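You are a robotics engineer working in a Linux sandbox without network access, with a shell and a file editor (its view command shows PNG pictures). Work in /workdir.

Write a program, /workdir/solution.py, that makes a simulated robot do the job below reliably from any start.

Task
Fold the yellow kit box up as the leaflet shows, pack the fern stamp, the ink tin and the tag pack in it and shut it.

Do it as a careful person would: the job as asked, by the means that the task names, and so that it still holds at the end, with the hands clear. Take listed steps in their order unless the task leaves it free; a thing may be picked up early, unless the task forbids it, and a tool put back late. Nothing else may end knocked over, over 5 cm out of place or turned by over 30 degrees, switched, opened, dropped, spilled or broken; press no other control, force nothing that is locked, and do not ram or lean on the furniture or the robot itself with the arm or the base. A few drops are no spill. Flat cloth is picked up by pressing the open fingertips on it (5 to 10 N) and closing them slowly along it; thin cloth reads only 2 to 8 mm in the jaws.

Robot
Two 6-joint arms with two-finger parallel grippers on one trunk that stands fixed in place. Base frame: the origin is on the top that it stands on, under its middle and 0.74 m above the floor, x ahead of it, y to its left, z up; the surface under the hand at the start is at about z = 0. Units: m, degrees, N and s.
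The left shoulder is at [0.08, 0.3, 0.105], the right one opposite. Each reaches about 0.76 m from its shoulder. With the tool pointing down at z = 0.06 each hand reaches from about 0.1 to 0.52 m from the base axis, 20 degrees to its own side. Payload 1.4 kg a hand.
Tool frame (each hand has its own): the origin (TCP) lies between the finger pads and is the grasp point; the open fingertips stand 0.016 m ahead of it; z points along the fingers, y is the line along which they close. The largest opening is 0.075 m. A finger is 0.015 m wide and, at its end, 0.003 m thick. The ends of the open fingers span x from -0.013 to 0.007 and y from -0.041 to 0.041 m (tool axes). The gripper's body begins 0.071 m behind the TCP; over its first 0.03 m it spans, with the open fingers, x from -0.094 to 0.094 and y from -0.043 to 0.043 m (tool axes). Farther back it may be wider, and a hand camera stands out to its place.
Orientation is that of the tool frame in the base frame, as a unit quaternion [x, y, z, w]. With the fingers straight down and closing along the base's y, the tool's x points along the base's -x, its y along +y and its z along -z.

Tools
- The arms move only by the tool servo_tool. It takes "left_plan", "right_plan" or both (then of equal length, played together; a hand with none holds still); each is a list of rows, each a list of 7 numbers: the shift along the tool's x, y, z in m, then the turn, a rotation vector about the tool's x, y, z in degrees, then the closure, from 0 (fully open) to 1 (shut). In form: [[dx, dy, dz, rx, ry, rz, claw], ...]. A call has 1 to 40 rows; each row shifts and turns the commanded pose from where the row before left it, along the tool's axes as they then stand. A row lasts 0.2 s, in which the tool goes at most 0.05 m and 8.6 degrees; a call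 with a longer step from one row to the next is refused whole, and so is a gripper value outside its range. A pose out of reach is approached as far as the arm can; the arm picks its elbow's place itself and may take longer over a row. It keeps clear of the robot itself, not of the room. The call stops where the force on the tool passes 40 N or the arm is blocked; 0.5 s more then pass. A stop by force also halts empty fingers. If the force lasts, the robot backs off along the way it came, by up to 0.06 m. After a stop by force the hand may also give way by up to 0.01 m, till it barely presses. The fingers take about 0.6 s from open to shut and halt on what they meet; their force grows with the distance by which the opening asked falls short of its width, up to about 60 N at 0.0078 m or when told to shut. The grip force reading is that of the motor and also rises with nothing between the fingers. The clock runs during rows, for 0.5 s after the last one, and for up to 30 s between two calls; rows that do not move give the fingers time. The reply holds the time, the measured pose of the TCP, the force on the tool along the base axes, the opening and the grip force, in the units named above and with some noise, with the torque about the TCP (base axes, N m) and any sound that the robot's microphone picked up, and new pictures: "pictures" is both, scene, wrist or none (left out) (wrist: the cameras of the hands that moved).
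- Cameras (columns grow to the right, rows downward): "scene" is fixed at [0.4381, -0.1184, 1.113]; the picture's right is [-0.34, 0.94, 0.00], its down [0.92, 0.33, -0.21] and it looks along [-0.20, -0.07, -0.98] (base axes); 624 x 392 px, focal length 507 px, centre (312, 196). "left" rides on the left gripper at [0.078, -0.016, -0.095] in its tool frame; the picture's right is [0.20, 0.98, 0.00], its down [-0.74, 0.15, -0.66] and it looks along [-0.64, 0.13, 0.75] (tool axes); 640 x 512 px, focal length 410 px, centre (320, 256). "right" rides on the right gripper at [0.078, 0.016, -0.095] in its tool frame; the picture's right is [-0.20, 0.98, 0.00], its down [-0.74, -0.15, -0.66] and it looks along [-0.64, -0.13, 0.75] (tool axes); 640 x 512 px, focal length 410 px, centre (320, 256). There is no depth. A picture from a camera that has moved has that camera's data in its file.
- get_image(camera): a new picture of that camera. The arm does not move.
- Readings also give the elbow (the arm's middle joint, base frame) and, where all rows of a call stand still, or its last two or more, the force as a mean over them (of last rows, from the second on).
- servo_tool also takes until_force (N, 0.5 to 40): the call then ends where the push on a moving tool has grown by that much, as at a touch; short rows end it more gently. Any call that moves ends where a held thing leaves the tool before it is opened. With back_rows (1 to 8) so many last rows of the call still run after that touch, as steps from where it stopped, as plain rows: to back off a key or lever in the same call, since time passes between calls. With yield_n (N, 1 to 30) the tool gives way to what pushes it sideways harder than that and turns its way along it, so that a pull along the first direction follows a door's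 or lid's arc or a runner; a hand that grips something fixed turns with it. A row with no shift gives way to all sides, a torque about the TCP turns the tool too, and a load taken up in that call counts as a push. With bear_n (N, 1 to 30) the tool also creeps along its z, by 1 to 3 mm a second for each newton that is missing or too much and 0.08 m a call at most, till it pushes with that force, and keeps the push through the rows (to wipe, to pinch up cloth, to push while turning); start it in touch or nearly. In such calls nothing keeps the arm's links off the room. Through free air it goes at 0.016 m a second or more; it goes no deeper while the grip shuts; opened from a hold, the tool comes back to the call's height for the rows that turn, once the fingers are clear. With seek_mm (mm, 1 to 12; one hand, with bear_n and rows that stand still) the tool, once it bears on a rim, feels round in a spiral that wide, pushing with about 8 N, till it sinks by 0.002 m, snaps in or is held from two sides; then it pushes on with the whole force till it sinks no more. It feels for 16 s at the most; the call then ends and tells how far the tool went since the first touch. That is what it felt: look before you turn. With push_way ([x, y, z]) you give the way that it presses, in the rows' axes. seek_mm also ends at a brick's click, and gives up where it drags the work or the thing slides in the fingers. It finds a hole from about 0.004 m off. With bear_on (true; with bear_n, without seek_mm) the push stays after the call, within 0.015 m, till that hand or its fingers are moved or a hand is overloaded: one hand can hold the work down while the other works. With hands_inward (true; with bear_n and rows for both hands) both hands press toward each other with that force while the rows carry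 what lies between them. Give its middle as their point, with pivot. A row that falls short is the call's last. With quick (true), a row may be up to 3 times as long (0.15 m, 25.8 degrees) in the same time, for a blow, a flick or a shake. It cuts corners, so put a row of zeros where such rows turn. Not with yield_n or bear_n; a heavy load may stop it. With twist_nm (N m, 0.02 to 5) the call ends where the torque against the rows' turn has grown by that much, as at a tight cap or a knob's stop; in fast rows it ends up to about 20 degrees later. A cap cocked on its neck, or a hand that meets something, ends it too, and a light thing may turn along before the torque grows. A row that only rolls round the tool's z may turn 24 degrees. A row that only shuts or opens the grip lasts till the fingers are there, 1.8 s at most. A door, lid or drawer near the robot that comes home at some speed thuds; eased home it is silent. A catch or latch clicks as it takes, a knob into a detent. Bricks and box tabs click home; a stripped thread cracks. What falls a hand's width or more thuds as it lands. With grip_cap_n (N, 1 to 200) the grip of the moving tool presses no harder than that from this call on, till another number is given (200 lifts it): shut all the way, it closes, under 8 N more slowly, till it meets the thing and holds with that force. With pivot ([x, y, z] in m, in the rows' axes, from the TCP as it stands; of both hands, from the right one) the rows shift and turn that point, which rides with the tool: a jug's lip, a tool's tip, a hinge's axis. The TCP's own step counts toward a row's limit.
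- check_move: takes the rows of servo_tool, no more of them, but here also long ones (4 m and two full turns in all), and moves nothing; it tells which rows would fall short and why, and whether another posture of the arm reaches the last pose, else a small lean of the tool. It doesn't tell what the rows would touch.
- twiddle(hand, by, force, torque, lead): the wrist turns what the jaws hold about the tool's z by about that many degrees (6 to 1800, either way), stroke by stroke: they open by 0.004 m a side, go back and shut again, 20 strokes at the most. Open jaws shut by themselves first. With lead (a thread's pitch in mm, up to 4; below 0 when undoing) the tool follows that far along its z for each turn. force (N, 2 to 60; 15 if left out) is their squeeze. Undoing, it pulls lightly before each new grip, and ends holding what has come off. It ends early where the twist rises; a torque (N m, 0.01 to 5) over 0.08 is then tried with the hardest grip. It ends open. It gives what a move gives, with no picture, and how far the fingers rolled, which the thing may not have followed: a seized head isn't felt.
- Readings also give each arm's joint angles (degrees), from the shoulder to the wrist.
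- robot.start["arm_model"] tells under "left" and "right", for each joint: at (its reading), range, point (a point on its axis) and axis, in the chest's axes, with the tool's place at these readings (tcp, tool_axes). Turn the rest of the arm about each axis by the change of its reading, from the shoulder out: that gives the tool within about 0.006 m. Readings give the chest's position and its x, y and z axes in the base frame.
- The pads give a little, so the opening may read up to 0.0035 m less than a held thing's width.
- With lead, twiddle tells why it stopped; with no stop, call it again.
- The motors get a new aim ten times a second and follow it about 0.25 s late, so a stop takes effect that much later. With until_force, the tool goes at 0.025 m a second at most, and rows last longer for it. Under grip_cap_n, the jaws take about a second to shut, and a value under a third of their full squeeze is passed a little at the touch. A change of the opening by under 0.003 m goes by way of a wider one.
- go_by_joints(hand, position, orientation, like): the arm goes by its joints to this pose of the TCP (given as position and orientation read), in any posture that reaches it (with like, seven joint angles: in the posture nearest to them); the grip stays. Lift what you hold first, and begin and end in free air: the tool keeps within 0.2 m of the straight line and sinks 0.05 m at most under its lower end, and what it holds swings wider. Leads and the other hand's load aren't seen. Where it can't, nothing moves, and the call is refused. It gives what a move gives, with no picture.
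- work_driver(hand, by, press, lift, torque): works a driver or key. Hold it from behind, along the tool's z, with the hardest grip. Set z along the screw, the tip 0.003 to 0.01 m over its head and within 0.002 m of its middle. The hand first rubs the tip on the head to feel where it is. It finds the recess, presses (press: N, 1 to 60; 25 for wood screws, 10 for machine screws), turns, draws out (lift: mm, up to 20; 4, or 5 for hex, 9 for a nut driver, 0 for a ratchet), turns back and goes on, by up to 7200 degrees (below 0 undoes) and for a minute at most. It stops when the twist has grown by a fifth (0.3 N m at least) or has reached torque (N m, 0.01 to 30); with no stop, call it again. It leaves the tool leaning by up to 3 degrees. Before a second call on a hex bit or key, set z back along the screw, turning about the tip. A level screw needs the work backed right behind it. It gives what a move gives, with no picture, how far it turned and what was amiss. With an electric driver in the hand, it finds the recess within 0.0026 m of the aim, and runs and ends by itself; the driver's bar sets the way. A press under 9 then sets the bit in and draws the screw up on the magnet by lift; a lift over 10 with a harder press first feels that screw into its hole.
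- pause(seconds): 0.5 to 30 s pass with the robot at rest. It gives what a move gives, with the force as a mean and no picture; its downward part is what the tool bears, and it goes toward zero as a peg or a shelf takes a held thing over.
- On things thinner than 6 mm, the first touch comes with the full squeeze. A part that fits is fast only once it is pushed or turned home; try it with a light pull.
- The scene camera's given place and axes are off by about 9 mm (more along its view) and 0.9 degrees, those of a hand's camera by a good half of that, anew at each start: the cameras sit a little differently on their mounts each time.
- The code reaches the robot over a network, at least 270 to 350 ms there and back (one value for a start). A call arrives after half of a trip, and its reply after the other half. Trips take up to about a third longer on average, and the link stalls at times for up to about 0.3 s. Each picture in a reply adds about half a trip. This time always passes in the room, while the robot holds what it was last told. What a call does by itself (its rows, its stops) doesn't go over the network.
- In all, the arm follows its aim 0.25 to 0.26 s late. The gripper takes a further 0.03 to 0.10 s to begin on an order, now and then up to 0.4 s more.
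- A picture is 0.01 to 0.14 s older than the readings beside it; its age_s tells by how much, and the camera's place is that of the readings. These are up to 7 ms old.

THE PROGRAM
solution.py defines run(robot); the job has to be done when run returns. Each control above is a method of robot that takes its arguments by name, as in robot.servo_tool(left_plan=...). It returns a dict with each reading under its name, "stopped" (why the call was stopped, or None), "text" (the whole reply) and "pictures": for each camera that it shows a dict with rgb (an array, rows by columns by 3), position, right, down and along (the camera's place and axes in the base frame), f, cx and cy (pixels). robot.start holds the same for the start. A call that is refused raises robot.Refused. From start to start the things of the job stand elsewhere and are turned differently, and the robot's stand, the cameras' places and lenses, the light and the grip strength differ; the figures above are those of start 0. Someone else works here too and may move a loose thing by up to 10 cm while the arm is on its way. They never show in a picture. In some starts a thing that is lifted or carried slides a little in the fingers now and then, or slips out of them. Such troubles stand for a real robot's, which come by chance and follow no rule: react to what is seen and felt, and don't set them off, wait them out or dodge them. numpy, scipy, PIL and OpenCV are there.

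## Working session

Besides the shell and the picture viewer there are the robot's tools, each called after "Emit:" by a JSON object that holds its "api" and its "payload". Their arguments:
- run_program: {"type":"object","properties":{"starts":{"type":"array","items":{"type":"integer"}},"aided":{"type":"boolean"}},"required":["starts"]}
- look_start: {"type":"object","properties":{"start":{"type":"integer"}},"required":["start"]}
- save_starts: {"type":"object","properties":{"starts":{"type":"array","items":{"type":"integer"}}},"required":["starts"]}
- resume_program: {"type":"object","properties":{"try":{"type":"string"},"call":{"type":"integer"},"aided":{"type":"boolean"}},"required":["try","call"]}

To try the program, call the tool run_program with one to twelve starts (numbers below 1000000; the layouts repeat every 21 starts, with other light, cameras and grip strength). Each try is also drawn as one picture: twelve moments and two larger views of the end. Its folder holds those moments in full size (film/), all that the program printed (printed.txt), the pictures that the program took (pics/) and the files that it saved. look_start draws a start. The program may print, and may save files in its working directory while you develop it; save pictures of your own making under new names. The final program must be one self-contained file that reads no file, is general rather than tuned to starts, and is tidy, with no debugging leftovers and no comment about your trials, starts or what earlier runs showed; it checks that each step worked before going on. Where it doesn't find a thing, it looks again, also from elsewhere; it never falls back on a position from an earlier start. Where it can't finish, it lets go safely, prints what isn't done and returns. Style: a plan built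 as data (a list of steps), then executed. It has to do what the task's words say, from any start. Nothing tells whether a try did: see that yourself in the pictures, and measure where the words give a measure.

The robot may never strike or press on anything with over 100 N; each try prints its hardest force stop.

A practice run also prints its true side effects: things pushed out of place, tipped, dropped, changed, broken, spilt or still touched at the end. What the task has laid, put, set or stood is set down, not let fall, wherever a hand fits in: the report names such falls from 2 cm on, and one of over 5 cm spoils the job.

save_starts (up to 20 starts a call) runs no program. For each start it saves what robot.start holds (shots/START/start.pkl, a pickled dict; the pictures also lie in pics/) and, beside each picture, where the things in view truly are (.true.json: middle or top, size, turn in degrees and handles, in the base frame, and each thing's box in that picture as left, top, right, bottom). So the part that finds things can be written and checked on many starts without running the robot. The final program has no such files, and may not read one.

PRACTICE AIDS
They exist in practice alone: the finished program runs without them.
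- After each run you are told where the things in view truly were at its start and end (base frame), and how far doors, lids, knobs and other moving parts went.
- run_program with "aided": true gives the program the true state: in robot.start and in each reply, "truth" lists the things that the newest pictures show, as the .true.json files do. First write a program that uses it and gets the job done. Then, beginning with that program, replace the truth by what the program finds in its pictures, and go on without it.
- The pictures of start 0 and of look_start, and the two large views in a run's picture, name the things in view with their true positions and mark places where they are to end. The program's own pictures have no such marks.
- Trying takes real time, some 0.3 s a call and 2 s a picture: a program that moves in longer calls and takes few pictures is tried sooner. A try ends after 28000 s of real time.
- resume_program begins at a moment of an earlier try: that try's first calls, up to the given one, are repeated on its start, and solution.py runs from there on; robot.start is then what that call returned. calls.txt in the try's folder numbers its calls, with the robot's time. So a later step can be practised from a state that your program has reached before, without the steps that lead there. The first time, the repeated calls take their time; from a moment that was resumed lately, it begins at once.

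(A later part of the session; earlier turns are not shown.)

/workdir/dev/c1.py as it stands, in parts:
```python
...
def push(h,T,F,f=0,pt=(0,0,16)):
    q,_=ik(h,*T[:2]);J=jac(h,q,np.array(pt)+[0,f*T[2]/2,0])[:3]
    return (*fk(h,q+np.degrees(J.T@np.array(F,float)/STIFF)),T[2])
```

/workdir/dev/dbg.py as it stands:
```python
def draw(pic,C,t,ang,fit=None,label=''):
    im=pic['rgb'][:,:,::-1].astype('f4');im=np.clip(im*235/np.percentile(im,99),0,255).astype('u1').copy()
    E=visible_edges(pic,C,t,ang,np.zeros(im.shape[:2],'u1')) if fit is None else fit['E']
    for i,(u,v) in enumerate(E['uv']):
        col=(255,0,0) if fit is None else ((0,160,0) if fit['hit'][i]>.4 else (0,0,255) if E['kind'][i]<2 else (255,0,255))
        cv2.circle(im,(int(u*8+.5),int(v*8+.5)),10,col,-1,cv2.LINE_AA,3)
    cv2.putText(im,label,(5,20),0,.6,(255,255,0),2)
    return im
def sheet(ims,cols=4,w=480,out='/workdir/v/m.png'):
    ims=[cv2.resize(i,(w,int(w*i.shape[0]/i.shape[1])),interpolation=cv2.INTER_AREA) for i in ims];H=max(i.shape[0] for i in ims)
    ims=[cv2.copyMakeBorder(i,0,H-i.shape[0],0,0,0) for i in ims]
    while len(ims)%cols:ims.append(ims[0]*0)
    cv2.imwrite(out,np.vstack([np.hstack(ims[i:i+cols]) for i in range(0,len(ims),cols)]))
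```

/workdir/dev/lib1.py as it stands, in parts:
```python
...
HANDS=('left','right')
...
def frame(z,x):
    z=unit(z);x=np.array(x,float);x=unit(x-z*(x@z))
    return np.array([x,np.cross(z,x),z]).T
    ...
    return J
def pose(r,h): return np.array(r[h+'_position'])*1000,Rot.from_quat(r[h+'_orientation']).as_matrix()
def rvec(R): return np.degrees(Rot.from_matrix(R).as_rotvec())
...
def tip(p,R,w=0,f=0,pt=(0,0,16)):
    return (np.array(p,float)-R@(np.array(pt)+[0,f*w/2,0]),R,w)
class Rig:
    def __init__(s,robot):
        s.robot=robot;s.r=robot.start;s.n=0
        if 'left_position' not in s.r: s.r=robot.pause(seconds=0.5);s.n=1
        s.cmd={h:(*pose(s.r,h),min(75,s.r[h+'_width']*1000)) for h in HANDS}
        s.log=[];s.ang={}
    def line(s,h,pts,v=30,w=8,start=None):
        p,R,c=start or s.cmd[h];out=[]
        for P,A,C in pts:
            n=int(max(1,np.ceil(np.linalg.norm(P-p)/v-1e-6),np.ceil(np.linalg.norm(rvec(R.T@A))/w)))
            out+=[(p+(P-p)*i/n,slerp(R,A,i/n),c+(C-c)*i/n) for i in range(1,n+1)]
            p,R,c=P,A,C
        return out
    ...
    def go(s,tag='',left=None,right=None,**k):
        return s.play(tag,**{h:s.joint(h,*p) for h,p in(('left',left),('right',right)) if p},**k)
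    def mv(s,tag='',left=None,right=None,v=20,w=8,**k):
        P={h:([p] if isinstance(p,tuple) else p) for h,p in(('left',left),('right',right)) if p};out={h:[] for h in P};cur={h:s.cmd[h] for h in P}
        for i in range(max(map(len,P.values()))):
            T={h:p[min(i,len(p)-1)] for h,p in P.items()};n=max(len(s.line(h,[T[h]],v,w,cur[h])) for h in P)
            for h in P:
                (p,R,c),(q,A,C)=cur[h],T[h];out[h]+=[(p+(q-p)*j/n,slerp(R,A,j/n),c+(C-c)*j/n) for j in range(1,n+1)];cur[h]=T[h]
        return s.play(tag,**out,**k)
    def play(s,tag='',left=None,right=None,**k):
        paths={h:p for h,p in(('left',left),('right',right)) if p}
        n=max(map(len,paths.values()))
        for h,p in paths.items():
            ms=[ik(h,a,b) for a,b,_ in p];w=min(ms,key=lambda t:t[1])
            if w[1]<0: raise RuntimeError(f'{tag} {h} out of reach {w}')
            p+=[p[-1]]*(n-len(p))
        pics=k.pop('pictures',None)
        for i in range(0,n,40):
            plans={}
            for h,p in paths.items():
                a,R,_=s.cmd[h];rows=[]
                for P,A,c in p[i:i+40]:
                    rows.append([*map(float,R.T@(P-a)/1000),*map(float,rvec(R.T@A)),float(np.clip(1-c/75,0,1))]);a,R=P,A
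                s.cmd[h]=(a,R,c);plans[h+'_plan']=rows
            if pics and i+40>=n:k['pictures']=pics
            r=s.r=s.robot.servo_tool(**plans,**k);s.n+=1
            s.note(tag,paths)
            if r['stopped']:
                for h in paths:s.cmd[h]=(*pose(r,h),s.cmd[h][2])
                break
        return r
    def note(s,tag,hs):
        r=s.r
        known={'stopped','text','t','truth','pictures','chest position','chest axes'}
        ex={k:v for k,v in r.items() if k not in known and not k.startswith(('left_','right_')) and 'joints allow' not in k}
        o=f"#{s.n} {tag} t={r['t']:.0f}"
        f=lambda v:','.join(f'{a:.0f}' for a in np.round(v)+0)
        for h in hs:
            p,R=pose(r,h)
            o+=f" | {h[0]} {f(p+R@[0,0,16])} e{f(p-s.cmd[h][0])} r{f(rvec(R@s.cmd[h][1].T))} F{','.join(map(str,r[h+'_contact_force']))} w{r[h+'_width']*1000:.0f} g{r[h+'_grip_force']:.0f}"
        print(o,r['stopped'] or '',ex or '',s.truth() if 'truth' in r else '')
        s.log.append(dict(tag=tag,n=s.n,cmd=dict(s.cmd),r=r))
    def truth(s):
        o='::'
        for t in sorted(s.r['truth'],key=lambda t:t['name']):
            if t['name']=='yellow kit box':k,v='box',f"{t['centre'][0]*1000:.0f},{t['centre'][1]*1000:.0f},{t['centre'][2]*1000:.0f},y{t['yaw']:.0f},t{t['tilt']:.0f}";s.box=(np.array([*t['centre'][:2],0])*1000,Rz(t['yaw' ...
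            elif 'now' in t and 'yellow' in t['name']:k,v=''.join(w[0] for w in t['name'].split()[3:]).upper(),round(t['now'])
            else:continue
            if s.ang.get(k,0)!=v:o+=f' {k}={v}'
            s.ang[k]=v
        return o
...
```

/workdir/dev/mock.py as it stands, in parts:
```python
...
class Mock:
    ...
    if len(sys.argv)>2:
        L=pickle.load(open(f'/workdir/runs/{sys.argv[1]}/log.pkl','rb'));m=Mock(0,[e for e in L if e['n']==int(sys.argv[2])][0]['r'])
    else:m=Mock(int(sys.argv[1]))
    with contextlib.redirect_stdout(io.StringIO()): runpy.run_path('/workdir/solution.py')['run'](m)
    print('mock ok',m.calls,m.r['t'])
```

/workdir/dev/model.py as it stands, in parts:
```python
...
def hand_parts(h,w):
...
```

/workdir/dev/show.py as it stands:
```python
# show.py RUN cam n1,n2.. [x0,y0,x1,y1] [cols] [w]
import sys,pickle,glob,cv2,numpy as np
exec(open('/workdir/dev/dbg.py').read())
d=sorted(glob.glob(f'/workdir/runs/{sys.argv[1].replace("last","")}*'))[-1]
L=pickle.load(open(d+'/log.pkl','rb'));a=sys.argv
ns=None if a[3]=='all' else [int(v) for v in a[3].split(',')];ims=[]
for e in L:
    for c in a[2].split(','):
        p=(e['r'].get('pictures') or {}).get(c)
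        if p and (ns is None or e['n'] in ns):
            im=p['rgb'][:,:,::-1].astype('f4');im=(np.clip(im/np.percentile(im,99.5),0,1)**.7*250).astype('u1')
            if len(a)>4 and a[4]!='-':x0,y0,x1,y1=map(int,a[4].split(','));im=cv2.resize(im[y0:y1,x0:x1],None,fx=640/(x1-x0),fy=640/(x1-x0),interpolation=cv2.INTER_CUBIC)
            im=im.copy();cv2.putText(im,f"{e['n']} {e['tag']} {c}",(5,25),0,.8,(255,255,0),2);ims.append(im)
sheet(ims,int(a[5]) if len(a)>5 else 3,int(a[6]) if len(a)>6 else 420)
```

Emit:
{"api": "resume_program", "payload": {"try": "011_start6", "call": 7, "aided": true}}

```text
start 6: the program ran to its end; ended at 63 s after 17 calls; force stops 0; side effects: tee yellow was pushed out of place; picture: runs/013_start6/film.png
truly, at the start (base frame, m): yellow kit box middle [0.281, -0.19, 0.002], turned 10.0 degrees; fern stamp middle [0.337, -0.471, 0.015], turned 87.0 degrees; yellow kit box inside top [0.28, -0.188, 0.003], turned 10.0 degrees; ink tin middle [0.249, -0.465, 0.015], turned 87.0 degrees; tag pack middle [0.161, -0.46, 0.015], turned 87.0 degrees; folded teal t-shirt middle [0.075, -0.675, 0.031], turned 91.0 degrees; orange t-shirt middle [0.325, -0.644, 0.032], its own corners (two of the hem, then the upper outer ends) [[0.293, -0.622, 0.001], [0.293, -0.642, 0.003], [0.341, -0.734, 0.001], [0.261, -0.582, 0.006]], the middle of its top edge [0.436, -0.61, 0.004], 21% lying open; folded teal t-shirt middle [0.065, -0.679, 0.01], turned 89.0 degrees; yellow t-shirt middle [0.3, 0.184, 0.032], its own corners (two of the hem, then the upper outer ends) [[0.332, 0.162, 0.001], [0.332, 0.182, 0.003], [0.284, 0.274, 0.001], [0.364, 0.122, 0.006]], the middle of its top edge [0.189, 0.15, 0.004], 21%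 lying open; goods board middle [0.249, -0.465, 0.003], turned 87.0 degrees; baren knob middle [0.205, -0.83, 0.017], turned -90.0 degrees; yellow kit box lid flap middle [0.23, 0.093, 0.003], turned to 0.0 degrees (shut 90.0, open 0.0); yellow kit box right lid wing middle [0.344, 0.024, 0.002], turned to -0.0 degrees (shut 90.0, open 0.0); baren cover middle [0.175, -0.935, 0.011], turned 90.0 degrees; yellow kit box inner wall middle [0.308, -0.342, 0.002], turned to 0.0 degrees (shut 90.0, open 0.0); yellow kit box left front ear middle [0.19, -0.31, 0.002], turned to -0.0 degrees (shut 90.0, open 0.0)
truly, at the end (base frame, m): yellow kit box middle [0.279, -0.082, 0.002], turned -44.0 degrees; fern stamp middle [0.337, -0.471, 0.015], turned 87.0 degrees; yellow kit box inside top [0.28, -0.081, 0.003], turned -44.0 degrees; ink tin middle [0.249, -0.465, 0.015], turned 87.0 degrees; tag pack middle [0.161, -0.46, 0.015], turned 87.0 degrees; yellow kit box right side middle [0.358, -0.159, 0.002], turned to 0.1 degrees (shut 90.0, open 0.0); yellow kit box right back ear middle [0.428, -0.087, 0.002], turned to 0.5 degrees (shut 90.0, open 0.0); yellow kit box right front ear middle [0.286, -0.233, 0.002], turned to 0.3 degrees (shut 90.0, open 0.0); yellow kit box back wall middle [0.349, -0.01, 0.002], turned to 0.1 degrees (shut 90.0, open 0.0); yellow kit box front wall middle [0.208, -0.155, 0.002], turned to 0.4 degrees (shut 90.0, open 0.0); yellow kit box wall top middle [0.189, -0.174, 0.002], turned to 0.0 degrees (shut 90.0, open 0.0); yellow kit box inner wall middle [0.171, -0.193, 0.002], turned to 0.0 degrees (shut 90.0, open 0.0); yellow t-shirt middle [0.414, 0.211, 0.021], its own corners (two of the hem, then the upper outer ends) [[0.422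, 0.222, 0.001], [0.408, 0.237, 0.003], [0.301, 0.274, 0.001], [0.537, 0.106, -0.054]], the middle of its top edge [0.388, 0.171, 0.005], 26% lying open; yellow kit box right lid wing middle [0.489, -0.009, 0.002], turned to 0.3 degrees (shut 90.0, open 0.0); yellow kit box left lid wing middle [0.346, 0.131, 0.002], turned to 0.0 degrees (shut 90.0, open 0.0); yellow kit box left side middle [0.199, -0.005, 0.002], turned to 0.3 degrees (shut 90.0, open 0.0)
truly, parts that move: yellow kit box lid flap turns from 90 (shut) to 0 (open) degrees: 0 at the start, 0 to 0 on the way, 0 at the end; yellow kit box right lid wing turns from 90 (shut) to 0 (open) degrees: -0 at the start, -0 to 0.3 on the way, 0.3 at the end; yellow kit box inner wall turns from 90 (shut) to 0 (open) degrees: 0 at the start, 0 to 0 on the way, 0 at the end; yellow kit box left front ear turns from 90 (shut) to 0 (open) degrees: -0 at the start, -0 to -0 on the way, 0 at the end; yellow kit box back wall turns from 90 (shut) to 0 (open) degrees: 0 at the start, 0 to 0.2 on the way, 0.1 at the end; yellow kit box lid turns from 90 (shut) to 0 (open) degrees: 0.3 at the start, 0.3 to 0.3 on the way, 0.3 at the end; yellow kit box front wall turns from 90 (shut) to 0 (open) degrees: 0 at the start, 0 to 0.4 on the way, 0.4 at the end; yellow kit box right side turns from 90 (shut) to 0 (open) degrees: 0.3 at the start, 0 to 10.6 on the way, 0.1 at the end
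```

```bash
/workdir/o; cd /workdir/dev;python3 show.py last right all 60,140,480,380 4 320
```

```text
runs/013_start6
:: box=283,-87,2,y-44,t0
#1 away t=31 | l 309,199,187 e4,-1,2 r0,-1,0 F0.4,-0.2,0.4 w75 g0   ::
#2 over t=33 | r 353,-150,34 e0,4,6 r1,0,0 F-1.8,-0.1,0.1 w75 g0   ::
#3 press t=35 | r 356,-150,1 e5,5,24 r2,-1,0 F-0.4,1.7,9.8 w74 g0   ::
#4 close t=36 | r 358,-151,1 e7,4,23 r1,-2,0 F1.4,-0.9,8.1 w63 g4   :: box=282,-85,2,y-44,t0
#5 rock t=38 | r 358,-151,4 e6,6,21 r2,-1,0 F0.5,0.7,9.8 w57 g0   ::
#6 rock t=40 | r 355,-148,9 e8,6,24 r2,-2,1 F0.8,1.2,11.3 w51 g0   ::
#7 rock t=42 | r 352,-147,15 e9,2,31 r0,-3,1 F-1.1,0.2,10.7 w47 g0   :: box=283,-86,2,y-44,t0
#8 open t=43 | r 360,-154,23 e8,4,30 r-1,-3,2 F-2.5,3.1,13.6 w74 g0   ::
#9 up t=46 | r 367,-164,64 e1,4,2 r1,0,0 F-0.6,-0.2,0.2 w75 g0   :: box=283,-87,2,y-44,t0
#10 over t=48 | r 355,-152,35 e1,2,7 r1,-1,0 F-1.7,0.4,0.0 w75 g0   ::
#11 press t=50 | r 355,-151,0 e7,5,45 r1,-3,0 F-1.8,2.1,20.4 w75 g0   ::
#12 close t=52 | r 356,-151,0 e9,4,45 r1,-3,0 F-0.9,-1.2,19.4 w65 g10   :: box=282,-86,2,y-44,t0 RS=1
#13 rock t=54 | r 357,-152,4 e9,6,43 r3,-2,1 F2.2,1.2,21.2 w60 g15   :: box=281,-85,2,y-44,t0 RS=11
#14 rock t=56 | r 357,-151,8 e20,1,46 r1,-6,2 F-0.5,0.4,20.8 w50 g0   :: box=280,-82,2,y-44,t0 RS=0
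#15 rock t=58 | r 353,-147,13 e27,-8,59 r-4,-8,3 F-2.0,0.9,25.2 w46 g0   ::
#16 open t=59 | r 362,-156,22 e25,-5,58 r-5,-8,3 F-2.2,2.4,24.8 w74 g0   ::
#17 up t=63 | r 365,-165,60 e-1,2,-2 r1,1,0 F0.4,1.5,0.2 w75 g0   :: box=279,-82,2,y-44,t0
```

View /workdir/v/m.png

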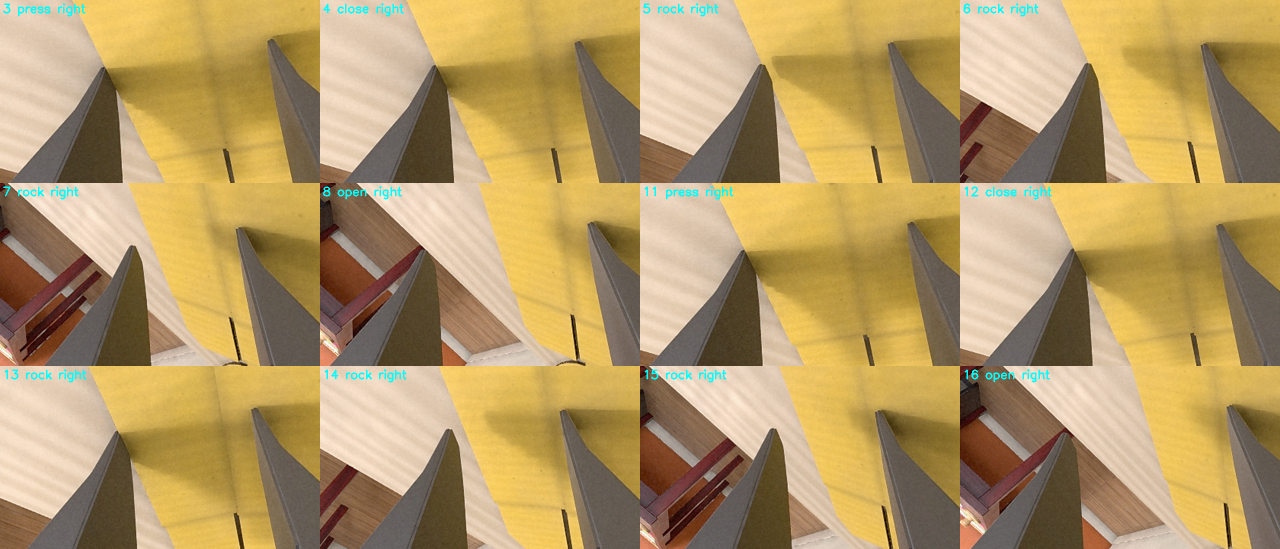

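```bash
cd /workdir/dev; sed -i "s/round(t\['now'\])/round(t['now'],1) if abs(t['now'])>1.5 else 0/" lib1.py
python3 - <<'EOF'
import pickle,numpy as np,cv2
ims=[]
for s in (6,0,1,2,3,4,5,7,8,9,10,11,12,13,14,15,16,17,18,19,20):
    p=pickle.load(open(f'/workdir/shots/{s}/start.pkl','rb'))['pictures']['scene']
    ys,xs=np.meshgrid(np.arange(-700,500,4.),np.arange(-100,640,4.))
    q=(np.dstack([xs,ys,0*xs])/1000-p['position'])@np.array([p['right'],p['down'],p['along']]).T
    uv=(q[...,:2]/q[...,2:]*p['f']+[p['cx'],p['cy']]).astype('f4')
    im=cv2.remap(p['rgb'][:,:,::-1].copy(),uv[...,0],uv[...,1],cv2.INTER_LINEAR).astype('f4');im=(np.clip(im/np.percentile(im,99),0,1)**.8*255).astype('u1')
    for x in(400,450,500):cv2.line(im,(0,(x+100)//4),(14,(x+100)//4),(255,255,0),1);cv2.line(im,(286,(x+100)//4),(300,(x+100)//4),(255,255,0),1)
    cv2.putText(im,str(s),(5,20),0,.6,(255,255,0),2);ims.append(im)
exec(open('dbg.py').read());sheet(ims,5,300)
EOF
```

```text
(no output)
```

View /workdir/v/m.png

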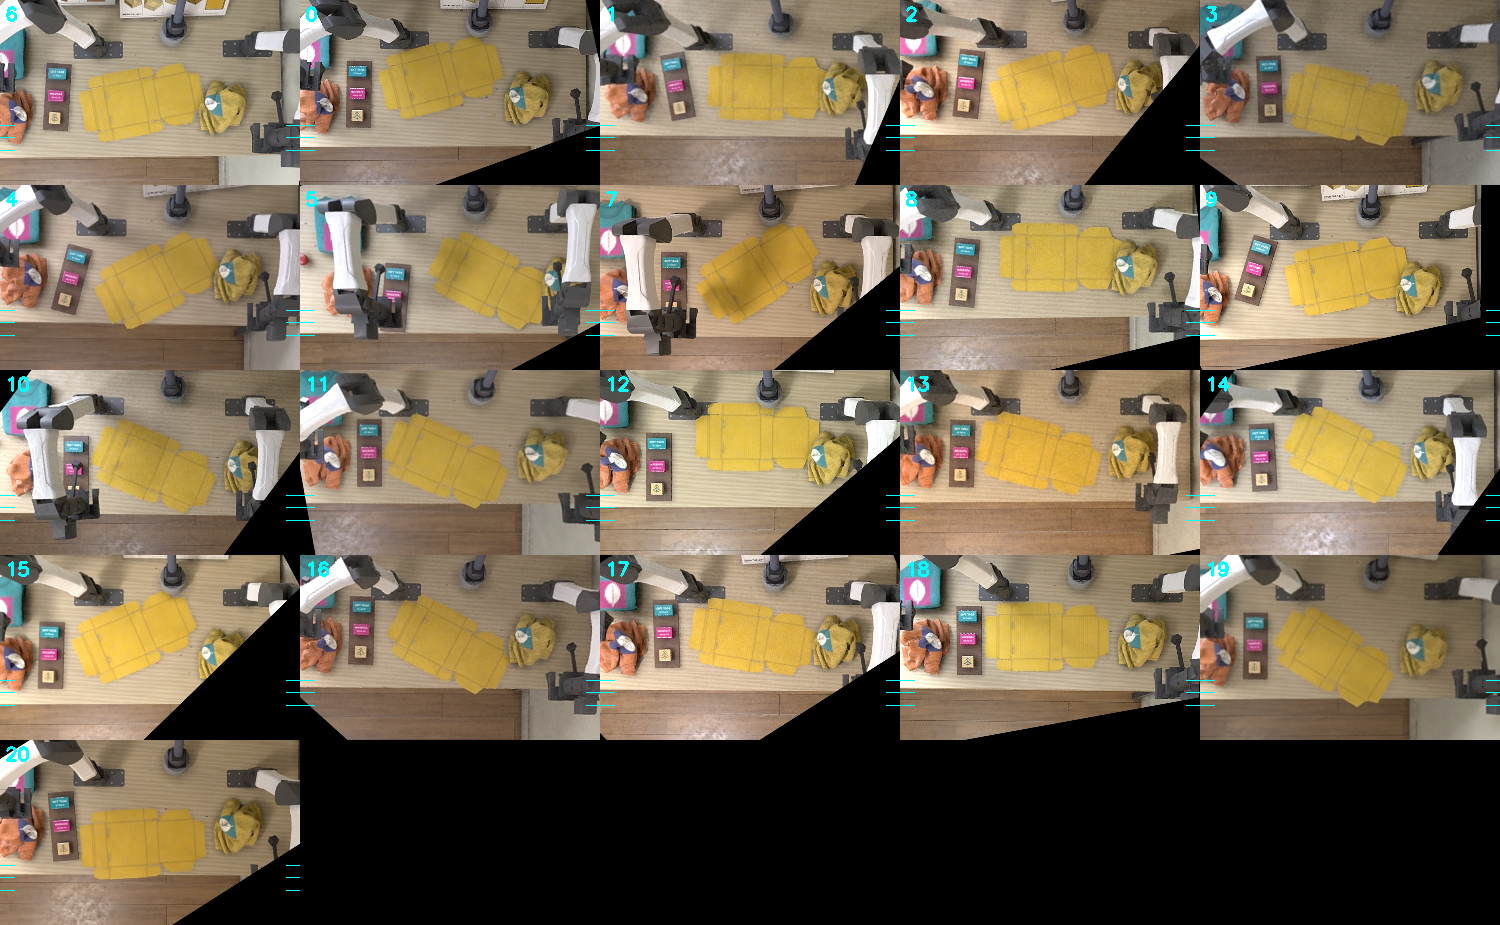

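```bash
cd /workdir/dev; cat >> c1.py <<'EOF'
def BX(g):
    o,B=g.box
    return lambda p,z,x,w=0,f=0,pt=(0,0,16):tip(o+B@np.array(p,float),B@frame(z,x),w,f,pt)
HOME=dict(right=(np.array([250,-450,160.]),frame([.1,0,-1],-X),75),left=(np.array([330,300,200.]),frame([.3,0,-1],-X),75))
EOF
cat > e7.py <<'EOF'
def main(g):
    g.go('up',**HOME)
    T=BX(g)
    L=lambda x,z,F:push('left',T([x,55,z],[.3,-.4,-1],-X),F)
    g.go('over',left=L(-50,60,[0,0,0]))
    g.mv('drag',left=[L(-50,3,[0,0,-14]),L(-25,3,[5,0,-14]),L(-25,3,[0,0,-25])],v=10)
    T=BX(g)
    R=lambda x,z:T([x,-40,z],[-.05,.15,-1],-Y,75,1)
    g.go('over',right=R(148,40))
    g.mv('in',right=[R(148,-14),R(122,-14)],v=10,pictures='wrist')
    g.mv('lift',right=[R(120,0)],v=10)
    for i in range(3):g.mv('hold',right=[R(120,0)]*2)
    g.mv('lift',right=[R(114,12)],v=10,pictures='wrist')
    g.mv('off',right=[R(150,12)],v=20)
    g.mv('again',right=[R(148,-14),R(122,-14),R(120,0),R(114,12),R(102,20)],v=10,pictures='wrist')
    g.mv('off',right=[R(150,20)],v=20)
    g.mv('again',right=[R(148,-14),R(122,-14),R(120,0),R(114,12),R(102,20),R(85,30)],v=10,pictures='wrist')
    g.mv('off',right=[R(150,30)],v=20)
    g.mv('wait',right=[R(150,30)]*15)
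    g.mv('again',right=[R(140,10),R(114,15),R(102,20),R(85,30),R(62,26)],v=10,pictures='wrist')
    g.mv('off',right=[R(150,30)],v=20)
    g.mv('again',right=[R(140,10),R(114,15),R(102,20),R(85,30),R(62,26),R(50,5)],v=10,pictures='wrist')
    g.mv('off',right=[R(60,35),R(150,35)],v=20,pictures='wrist')
    g.mv('wait',right=[R(150,35)]*15)
    g.mv('wait',right=[R(150,35)]*40)
EOF
cat lib1.py c1.py e7.py > ../solution.py; python3 mock.py 20
```

```text
mock ok 22 62.4
```

Emit:
{"api": "run_program", "payload": {"starts": [20], "aided": true}}

```text
start 20: the program ran to its end; ended at 65 s after 22 calls; force stops 0; side effects: kit box back is still touched; picture: runs/014_start20/film.png
truly, at the start (base frame, m): yellow kit box middle [0.318, -0.191, 0.002], turned 4.0 degrees; fern stamp middle [0.339, -0.431, 0.015], turned 95.0 degrees; yellow kit box inside top [0.318, -0.19, 0.003], turned 4.0 degrees; ink tin middle [0.251, -0.438, 0.015], turned 95.0 degrees; tag pack middle [0.163, -0.446, 0.015], turned 95.0 degrees; orange t-shirt middle [0.275, -0.594, 0.032], its own corners (two of the hem, then the upper outer ends) [[0.243, -0.572, 0.001], [0.243, -0.592, 0.003], [0.291, -0.684, 0.001], [0.211, -0.532, 0.006]], the middle of its top edge [0.386, -0.56, 0.004], 21% lying open; folded teal t-shirt middle [0.025, -0.625, 0.031], turned 91.0 degrees; yellow t-shirt middle [0.25, 0.234, 0.032], its own corners (two of the hem, then the upper outer ends) [[0.282, 0.212, 0.001], [0.282, 0.232, 0.003], [0.234, 0.324, 0.001], [0.314, 0.172, 0.006]], the middle of its top edge [0.139, 0.2, 0.004], 21% lying open; goods board middle [0.251, -0.438, 0.003], turned 95.0 degrees; yellow kit box lid flap middle [0.3, 0.095, 0.002], turned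 to 0.0 degrees (shut 90.0, open 0.0); yellow kit box left front ear middle [0.215, -0.301, 0.002], turned to -0.0 degrees (shut 90.0, open 0.0); yellow kit box inner wall middle [0.328, -0.346, 0.002], turned to 0.0 degrees (shut 90.0, open 0.0); yellow kit box right lid wing middle [0.405, 0.014, 0.002], turned to 0.0 degrees (shut 90.0, open 0.0); yellow kit box wall top middle [0.326, -0.319, 0.002], turned to -0.0 degrees (shut 90.0, open 0.0); yellow kit box lid middle [0.306, 0.005, 0.002], turned to 0.0 degrees (shut 90.0, open 0.0); yellow kit box front wall middle [0.325, -0.292, 0.002], turned to -0.0 degrees (shut 90.0, open 0.0)
truly, at the end (base frame, m): yellow kit box middle [0.334, -0.204, 0.002], turned 2.0 degrees; fern stamp middle [0.339, -0.431, 0.015], turned 95.0 degrees; yellow kit box inside top [0.334, -0.202, 0.003], turned 2.0 degrees; ink tin middle [0.251, -0.438, 0.015], turned 95.0 degrees; tag pack middle [0.163, -0.446, 0.015], turned 95.0 degrees; yellow kit box left back ear middle [0.22, -0.108, 0.002], turned to 1.6 degrees (shut 90.0, open 0.0); yellow kit box back wall middle [0.331, -0.103, 0.002], turned to 0.2 degrees (shut 90.0, open 0.0); yellow kit box left side middle [0.224, -0.208, 0.002], turned to 0.3 degrees (shut 90.0, open 0.0); yellow kit box right side middle [0.445, -0.2, 0.002], turned to 1.1 degrees (shut 90.0, open 0.0); yellow kit box right front ear middle [0.448, -0.303, 0.002], turned to -0.0 degrees (shut 90.0, open 0.0); yellow kit box lid middle [0.328, -0.008, 0.002], turned to -0.0 degrees (shut 90.0, open 0.0); yellow kit box right back ear middle [0.441, -0.1, 0.003], turned to 1.2 degrees (shut 90.0, open 0.0); yellow kit box right lid wing middle [0.428, -0.001, 0.002], turned to 0.0 degrees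 (shut 90.0, open 0.0); yellow kit box lid flap middle [0.324, 0.083, 0.002], turned to -0.0 degrees (shut 90.0, open 0.0); yellow kit box inner wall middle [0.34, -0.359, 0.006], turned to 1.2 degrees (shut 90.0, open 0.0); goods board middle [0.251, -0.439, 0.003], turned 95.0 degrees
truly, parts that move: yellow kit box lid flap turns from 90 (shut) to 0 (open) degrees: 0 at the start, 0 to 0 on the way, -0 at the end; yellow kit box left front ear turns from 90 (shut) to 0 (open) degrees: -0 at the start, -0 to -0 on the way, -0 at the end; yellow kit box inner wall turns from 90 (shut) to 0 (open) degrees: 0 at the start, 0 to 1.2 on the way, 1.2 at the end; yellow kit box right lid wing turns from 90 (shut) to 0 (open) degrees: 0 at the start, 0 to 0 on the way, 0 at the end; yellow kit box wall top turns from 90 (shut) to 0 (open) degrees: -0 at the start, -0 to 1.3 on the way, 1.3 at the end; yellow kit box lid turns from 90 (shut) to 0 (open) degrees: 0 at the start, 0 to 0.1 on the way, -0 at the end; yellow kit box front wall turns from 90 (shut) to 0 (open) degrees: -0 at the start, -0 to 2.1 on the way, 2 at the end; yellow kit box right front ear turns from 90 (shut) to 0 (open) degrees: -0 at the start, -0 to -0 on the way, -0 at the end
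```

```bash
/workdir/o; cd /workdir/dev;python3 show.py last right all - 4 320
```

```text
runs/014_start20
:: box=318,-191,2,y4,t0
#1 up t=2 | l 334,299,186 e-1,-1,1 r0,0,0 F-0.5,0.0,-0.1 w75 g0 | r 252,-450,143 e0,0,-1 r0,1,0 F-0.7,0.0,-0.7 w75 g0   ::
#2 over t=5 | l 265,-137,62 e1,2,2 r0,0,0 F-1.0,-0.4,0.0 w0 g42   ::
#3 drag t=12 | l 270,-118,-1 e25,-71,83 r-19,-5,1 F-1.1,2.1,24.9 w0 g42   :: box=337,-200,2,y4,t0
#4 over t=15 | r 524,-225,47 e-1,2,9 r0,-1,0 F0.7,-0.2,0.1 w75 g0   :: box=338,-200,2,y4,t0
#5 in t=18 | r 515,-226,-19 e15,2,-3 r0,-4,0 F4.3,0.2,-0.3 w75 g0   :: box=337,-200,2,y4,t0
#6 lift t=19 | r 515,-227,-10 e17,2,-8 r0,-4,0 F2.8,-0.7,-1.8 w75 g0   :: box=337,-200,6,y4,t4 BW=3.9 LBE=3.6 RBE=3.2 RS=4.4
#7 hold t=20 | r 515,-227,-10 e17,2,-8 r0,-4,0 F2.9,0.0,-1.1 w75 g0   :: box=337,-200,7,y4,t4 LBE=3.7 RBE=3.3
#8 hold t=22 | r 514,-227,-10 e17,2,-8 r0,-4,0 F2.8,-0.2,-1.9 w75 g0   :: BW=4.0 LBE=3.8 RBE=3.4
#9 hold t=23 | r 514,-227,-10 e16,2,-8 r0,-4,0 F3.9,-0.8,-1.2 w75 g0   :: BW=4.1
#10 lift t=24 | r 509,-228,4 e18,1,-7 r0,-4,0 F4.1,-0.7,-2.3 w75 g0   :: box=336,-201,6,y4,t3 BW=3.5 LBE=3.3 RBE=3.0 RS=3.5
#11 off t=26 | r 524,-227,15 e-2,0,5 r-1,0,0 F-2.6,0.1,0.0 w75 g0   :: box=336,-201,2,y3,t1 BW=0 LBE=1.6 RBE=0 RS=0
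#12 again t=29 | r 506,-230,14 e25,0,-4 r0,-5,0 F5.1,-1.0,-0.7 w75 g0   :: box=335,-202,9,y3,t5 BW=5.6 LBE=5.3 RBE=4.8 RS=5.4
#13 off t=30 | r 527,-227,24 e0,0,6 r-1,-1,0 F-1.3,-0.4,-0.1 w75 g0   :: box=335,-203,2,y2,t0 BW=0 LBE=0 RBE=0 RS=0
#14 again t=34 | r 465,-233,25 e3,-2,-3 r-1,0,0 F1.9,0.7,-0.6 w75 g0   :: box=334,-204,2,y2,t1 LBE=1.7
#15 off t=36 | r 528,-229,36 e1,-2,8 r-1,-1,0 F-0.6,-0.3,0.2 w75 g0   ::
#16 wait t=40 | r 529,-229,37 e2,-2,9 r0,-1,0 F0.7,0.3,0.7 w75 g0   ::
#17 again t=44 | r 439,-236,23 e0,-3,-1 r-1,0,0 F2.2,0.7,0.2 w75 g0   ::
#18 off t=46 | r 526,-229,34 e-1,-2,6 r0,-1,0 F-3.0,-0.5,-0.5 w75 g0   ::
#19 again t=50 | r 428,-237,2 e2,-3,-1 r-1,0,0 F1.1,-0.1,0.7 w75 g0   :: box=334,-204,2,y2,t0 FW=2.1
#20 off t=52 | r 526,-228,39 e-1,-1,6 r-1,0,0 F-2.5,-0.3,-0.9 w75 g0   :: FW=2.0
#21 wait t=56 | r 529,-227,42 e2,0,9 r0,-1,0 F1.1,1.1,0.0 w75 g0   ::
#22 wait t=65 | r 529,-227,42 e2,0,9 r-1,-1,0 F0.0,0.7,0.9 w75 g0   :: LBE=1.6
```

View /workdir/v/m.png

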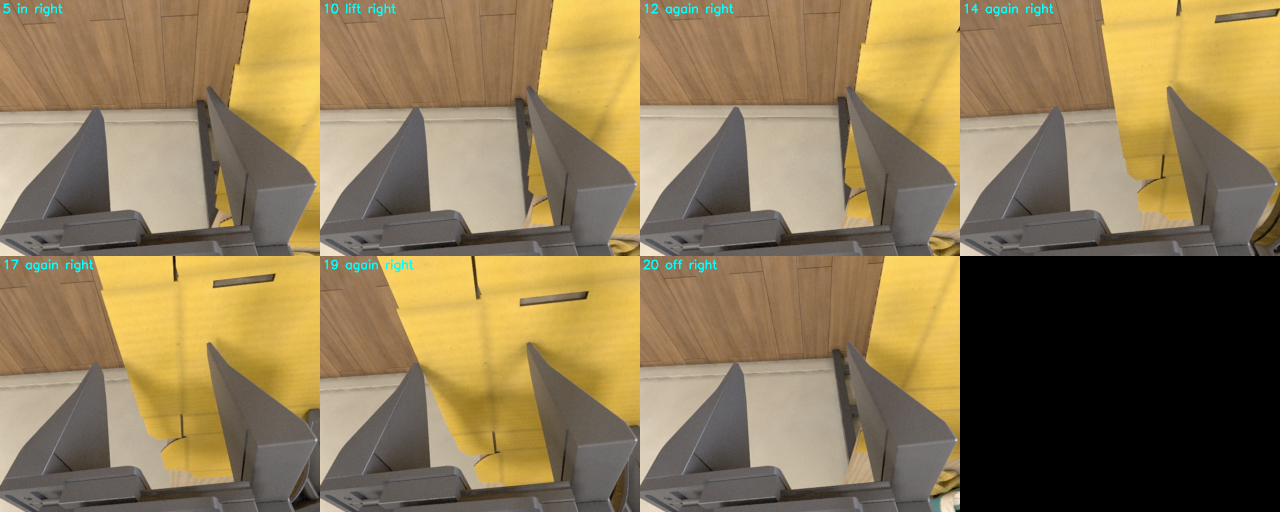

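```bash
cd /workdir/dev; cat > e7.py <<'EOF'
def main(g):
    T=BX(g)
    L=lambda z,F:push('left',T([55,60,z],[.25,-.55,-1],Y),F)
    g.mv('up',left=T([-50,55,40],[.3,-.4,-1],-X))
    g.go('over',left=L(40,[0,0,0]))
    g.mv('hold',left=[L(0,[0,0,0]),L(3,[0,0,-12])],v=10)
    R=lambda x,z:T([x,-50,z],[-.1,.25,-1],-Y,75,-1)
    g.go('over',right=R(148,40))
    g.mv('in',right=[R(148,-7),R(122,-7)],v=10,pictures='wrist')
    g.mv('lift',right=[R(120,6)],v=10)
    g.mv('lift',right=[R(110,16)],v=10,pictures='wrist')
    g.mv('off',right=[R(150,12)],v=20)
    g.mv('again',right=[R(148,-7),R(122,-7),R(120,6),R(110,16),R(98,24)],v=10,pictures='wrist')
    g.mv('off',right=[R(150,20)],v=20)
    g.mv('again',right=[R(148,-7),R(122,-7),R(120,6),R(110,16),R(98,24),R(80,30)],v=10,pictures='wrist')
    g.mv('off',right=[R(150,30)],v=20)
    g.mv('wait',right=[R(150,30)]*15)
    g.mv('again',right=[R(145,0),R(120,6),R(110,16),R(98,24),R(80,30),R(62,26)],v=10,pictures='wrist')
    g.mv('off',right=[R(150,30)],v=20)
    g.mv('again',right=[R(140,10),R(114,15),R(102,20),R(85,30),R(62,26),R(50,10)],v=10,pictures='wrist')
    g.mv('off',right=[R(60,35),R(150,35)],v=20,pictures='wrist')
    g.mv('wait',right=[R(150,35)]*15)
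    g.mv('wait',right=[R(150,35)]*40)
EOF
cat lib1.py c1.py e7.py > ../solution.py; python3 mock.py 014_start20 3
```

```text
mock ok 19 66.3
```

Emit:
{"api": "resume_program", "payload": {"try": "014_start20", "call": 3, "aided": true}}

```text
start 20: the program ran to its end; ended at 68 s after 19 calls; force stops 0; side effects: kit box back is still touched; picture: runs/015_start20/film.png
truly, at the start (base frame, m): yellow kit box middle [0.318, -0.191, 0.002], turned 4.0 degrees; fern stamp middle [0.339, -0.431, 0.015], turned 95.0 degrees; yellow kit box inside top [0.318, -0.19, 0.003], turned 4.0 degrees; ink tin middle [0.251, -0.438, 0.015], turned 95.0 degrees; tag pack middle [0.163, -0.446, 0.015], turned 95.0 degrees; orange t-shirt middle [0.275, -0.594, 0.032], its own corners (two of the hem, then the upper outer ends) [[0.243, -0.572, 0.001], [0.243, -0.592, 0.003], [0.291, -0.684, 0.001], [0.211, -0.532, 0.006]], the middle of its top edge [0.386, -0.56, 0.004], 21% lying open; folded teal t-shirt middle [0.025, -0.625, 0.031], turned 91.0 degrees; yellow t-shirt middle [0.25, 0.234, 0.032], its own corners (two of the hem, then the upper outer ends) [[0.282, 0.212, 0.001], [0.282, 0.232, 0.003], [0.234, 0.324, 0.001], [0.314, 0.172, 0.006]], the middle of its top edge [0.139, 0.2, 0.004], 21% lying open; goods board middle [0.251, -0.438, 0.003], turned 95.0 degrees; yellow kit box lid flap middle [0.3, 0.095, 0.002], turned to 0.0 degrees (shut 90.0, open 0.0); yellow kit box left front ear middle [0.215, -0.301, 0.002], turned to -0.0 degrees (shut 90.0, open 0.0); yellow kit box inner wall middle [0.328, -0.346, 0.002], turned to 0.0 degrees (shut 90.0, open 0.0); yellow kit box right lid wing middle [0.405, 0.014, 0.002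], turned to 0.0 degrees (shut 90.0, open 0.0); yellow kit box wall top middle [0.326, -0.319, 0.002], turned to -0.0 degrees (shut 90.0, open 0.0); yellow kit box lid middle [0.306, 0.005, 0.002], turned to 0.0 degrees (shut 90.0, open 0.0); yellow kit box front wall middle [0.325, -0.292, 0.002], turned to -0.0 degrees (shut 90.0, open 0.0)
truly, at the end (base frame, m): yellow kit box middle [0.401, -0.209, 0.002], turned -4.0 degrees; fern stamp middle [0.339, -0.439, 0.015], turned 93.0 degrees; ink tin middle [0.251, -0.443, 0.015], turned 93.0 degrees; tag pack middle [0.164, -0.447, 0.015], turned 93.0 degrees; yellow kit box back wall middle [0.408, -0.108, 0.002], turned to 0.0 degrees (shut 90.0, open 0.0); yellow kit box left back ear middle [0.298, -0.102, 0.002], turned to 0.3 degrees (shut 90.0, open 0.0); yellow kit box right side middle [0.512, -0.216, 0.002], turned to 0.3 degrees (shut 90.0, open 0.0); yellow kit box right front ear middle [0.505, -0.318, 0.002], turned to -0.1 degrees (shut 90.0, open 0.0); yellow kit box front wall middle [0.395, -0.31, 0.002], turned to -0.0 degrees (shut 90.0, open 0.0); yellow kit box left side middle [0.291, -0.202, 0.002], turned to 0.3 degrees (shut 90.0, open 0.0); yellow kit box lid middle [0.414, -0.013, 0.002], turned to -0.0 degrees (shut 90.0, open 0.0); yellow kit box left lid wing middle [0.314, -0.004, 0.002], turned to 0.1 degrees (shut 90.0, open 0.0); yellow kit box inner wall middle [0.391, -0.364, 0.002], turned to 0.0 degrees (shut 90.0, open 0.0); yellow kit box right back ear middle [0.518, -0.116, 0.002], turned to 0.2 degrees (shut 90.0, open 0.0); yellow kit box right lid wing middle [0.514, -0.017, 0.002], turned to 0.1 degrees (shut 90.0, open 0.0); yellow kit box left front ear middle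 [0.284, -0.304, 0.002], turned to -0.0 degrees (shut 90.0, open 0.0)
truly, parts that move: yellow kit box lid flap turns from 90 (shut) to 0 (open) degrees: 0 at the start, 0 to 0 on the way, 0 at the end; yellow kit box left front ear turns from 90 (shut) to 0 (open) degrees: -0 at the start, -0 to -0 on the way, -0 at the end; yellow kit box inner wall turns from 90 (shut) to 0 (open) degrees: 0 at the start, 0 to 0 on the way, 0 at the end; yellow kit box right lid wing turns from 90 (shut) to 0 (open) degrees: 0 at the start, 0 to 0.1 on the way, 0.1 at the end; yellow kit box wall top turns from 90 (shut) to 0 (open) degrees: -0 at the start, -0 to -0 on the way, 0 at the end; yellow kit box lid turns from 90 (shut) to 0 (open) degrees: 0 at the start, 0 to 0.1 on the way, -0 at the end; yellow kit box front wall turns from 90 (shut) to 0 (open) degrees: -0 at the start, -0 to 0.1 on the way, -0 at the end; yellow kit box right front ear turns from 90 (shut) to 0 (open) degrees: -0 at the start, -0.1 to -0 on the way, -0.1 at the end
```

```bash
/workdir/o; cd /workdir/dev;python3 show.py last right all - 4 320
```

```text
runs/015_start20
:: box=337,-200,2,y4,t0
#1 up t=13 | l 271,-123,5 e-12,24,-34 r8,3,-1 F-2.6,2.7,18.6 w0 g42   :: box=338,-200,2,y4,t0
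#2 over t=16 | l 350,-121,3 e-37,13,-36 r8,5,-3 F-7.9,0.1,17.6 w0 g42   :: box=409,-204,2,y-3,t0
#3 hold t=19 | l 356,-125,6 e-3,-26,58 r-6,-6,-4 F-0.4,1.0,4.6 w0 g42 stopped in row 9 (left hand): the arm was blocked (hand on something outside); the commanded pose is now the measured one {'stops so far': 1, 'stopped in row 9 
#4 over t=22 | r 450,-244,47 e-1,-2,4 r-1,0,-1 F-1.6,-0.6,-0.3 w75 g0  {'stops so far': 1} ::
#5 in t=25 | r 445,-245,4 e19,-1,7 r0,-4,0 F3.9,0.2,3.5 w75 g0  {'stops so far': 1} ::
#6 lift t=26 | r 425,-247,6 e2,-3,-4 r-1,0,0 F1.0,0.4,0.5 w75 g0  {'stops so far': 1} ::
#7 lift t=28 | r 420,-247,13 e7,-2,-6 r-1,0,0 F2.4,-0.7,-1.3 w75 g0  {'stops so far': 1} ::
#8 off t=29 | r 452,-245,17 e-1,-3,2 r-1,0,0 F-1.9,0.5,0.1 w75 g0  {'stops so far': 1} ::
#9 again t=32 | r 417,-253,17 e15,-7,-11 r-2,-2,0 F5.3,-0.9,-4.3 w75 g0  {'stops so far': 1} :: box=416,-207,2,y-4,t0
#10 off t=34 | r 452,-246,26 e-1,-3,2 r-1,0,0 F-2.7,0.1,-0.6 w75 g0  {'stops so far': 1} ::
#11 again t=37 | r 414,-261,22 e29,-14,-11 r-3,-5,0 F7.9,-2.8,-5.9 w74 g0  {'stops so far': 1} :: box=409,-209,2,y-4,t0
#12 off t=39 | r 454,-247,37 e1,-5,3 r-1,-1,0 F-2.6,0.2,-0.5 w75 g0  {'stops so far': 1} ::
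#13 wait t=43 | r 454,-247,37 e1,-5,3 r-1,-1,0 F-0.8,-0.6,0.2 w75 g0  {'stops so far': 1} ::
#14 again t=47 | r 406,-264,22 e39,-15,-7 r-3,-8,-1 F8.9,-3.6,-5.5 w74 g0  {'stops so far': 1} :: box=406,-209,2,y-4,t0
#15 off t=49 | r 452,-247,35 e-1,-5,2 r-1,-1,0 F-1.6,0.1,-0.1 w75 g0  {'stops so far': 1} ::
#16 again t=53 | r 406,-264,23 e50,-14,10 r-3,-11,-2 F10.3,-4.0,1.3 w74 g0  {'stops so far': 1} :: box=402,-209,2,y-4,t0
#17 off t=55 | r 454,-247,43 e1,-5,4 r-1,-1,0 F-2.3,-0.9,-0.2 w75 g0  {'stops so far': 1} :: box=401,-209,2,y-4,t0
#18 wait t=59 | r 454,-246,43 e1,-4,4 r-1,-1,0 F-1.1,-0.6,0.2 w75 g0  {'stops so far': 1} ::
#19 wait t=68 | r 454,-246,43 e1,-3,4 r-1,-1,0 F-1.8,0.4,-0.5 w75 g0  {'stops so far': 1} ::
```

View /workdir/v/m.png

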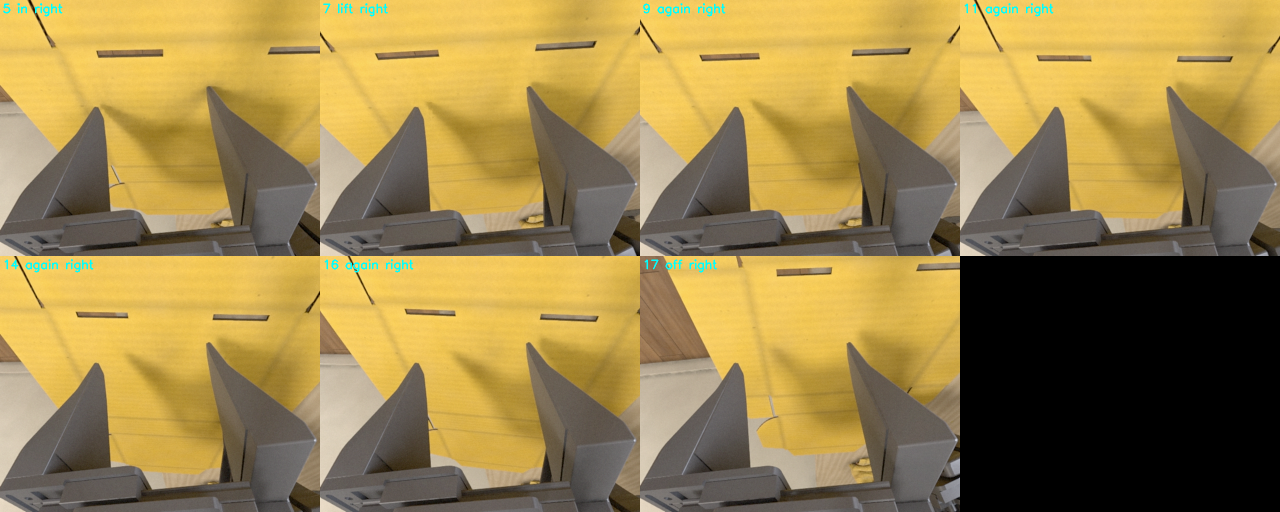

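```bash
cd /workdir/dev; head -5 ../runs/015_start20/calls.txt | cut -c1-150
python3 - <<'EOF'
s=open('lib1.py').read()
s=s.replace("        s.log=[];s.ang={}\n","        s.log=[];s.ang={}\n        if 'RESUME' in globals():s.__dict__.update(pickle.loads(RESUME))\n")
s=s.replace("and 'joints allow' not in k}","and 'joints allow' not in k and not k.startswith('stop')}")
open('lib1.py','w').write(s)
s=open('mock.py').read()
s=s.replace("    print('mock ok',m.calls,m.r['t'])","""    exec(open('/workdir/dev/lib1.py').read());exec(open('/workdir/dev/model.py').read())
    from scipy.optimize import nnls
    def gap(A,B):
        D=(A[:,None]-B[None]).reshape(-1,3);w,_=nnls(np.vstack([D.T,np.ones(len(D))*1e4]),np.array([0,0,0,1e4]));return np.linalg.norm(w@D)
    for e in pickle.load(open('/tmp/log.pkl','rb')):
        P=[[a@e['cmd'][h][1].T+e['cmd'][h][0] for a in hand_parts(h,e['cmd'][h][2])] for h in HANDS]
        d=min([(gap(a,b),i,j) for i,a in enumerate(P[0]) for j,b in enumerate(P[1]) if np.linalg.norm(a.mean(0)-b.mean(0))<180]+[(999,0,0)])
        if d[0]<20:print('close',e['n'],e['tag'],round(d[0]),d[1:])
    print('mock ok',m.calls,m.r['t'])""")
s=s.replace("m=Mock(0,[e for e in L if e['n']==int(sys.argv[2])][0]['r'])","e=[e for e in L if e['n']==int(sys.argv[2])][0];m=Mock(0,e['r'])")
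open('mock.py','w').write(s)
EOF
cat > b.py <<'EOF'
# b.py exp.py START | RUNDIR CALL
import sys,pickle,os
os.chdir('/workdir/dev')
src=''.join(open(f).read() for f in ['lib1.py','model.py','vision.py','c1.py']+sys.argv[1].split(','))
if len(sys.argv)>3:
    e=[e for e in pickle.load(open(f'/workdir/runs/{sys.argv[2]}/log.pkl','rb')) if e['n']==int(sys.argv[3])][0]
    src+=f"RESUME={pickle.dumps(dict(cmd=e['cmd'],n=e['n'],**e.get('keep',{})))!r}\n"
open('/workdir/solution.py','w').write(src)
sys.exit(os.system('python3 mock.py '+' '.join(sys.argv[2:])+' 2>&1 | tail -8')>>8)
EOF
python3 - <<'EOF'
s=open('/workdir/dev/e7.py').read()
s=s.replace("T([55,60,z],[.25,-.55,-1],Y)","T([55,65,z],[.25,-.55,-1],-X)").replace("T([x,-50,z],[-.1,.25,-1]","T([x,-60,z],[-.1,.35,-1]").replace("[0,0,-12]","[0,0,-10]")
open('/workdir/dev/e7.py','w').write(s)
EOF
python3 b.py e7.py 014_start20 3
```

```text
1 1.5 s servo_tool
2 5.4 s servo_tool
3 11.7 s servo_tool
4 13.2 s servo_tool
5 16.4 s servo_tool
mock ok 19 65.5
```

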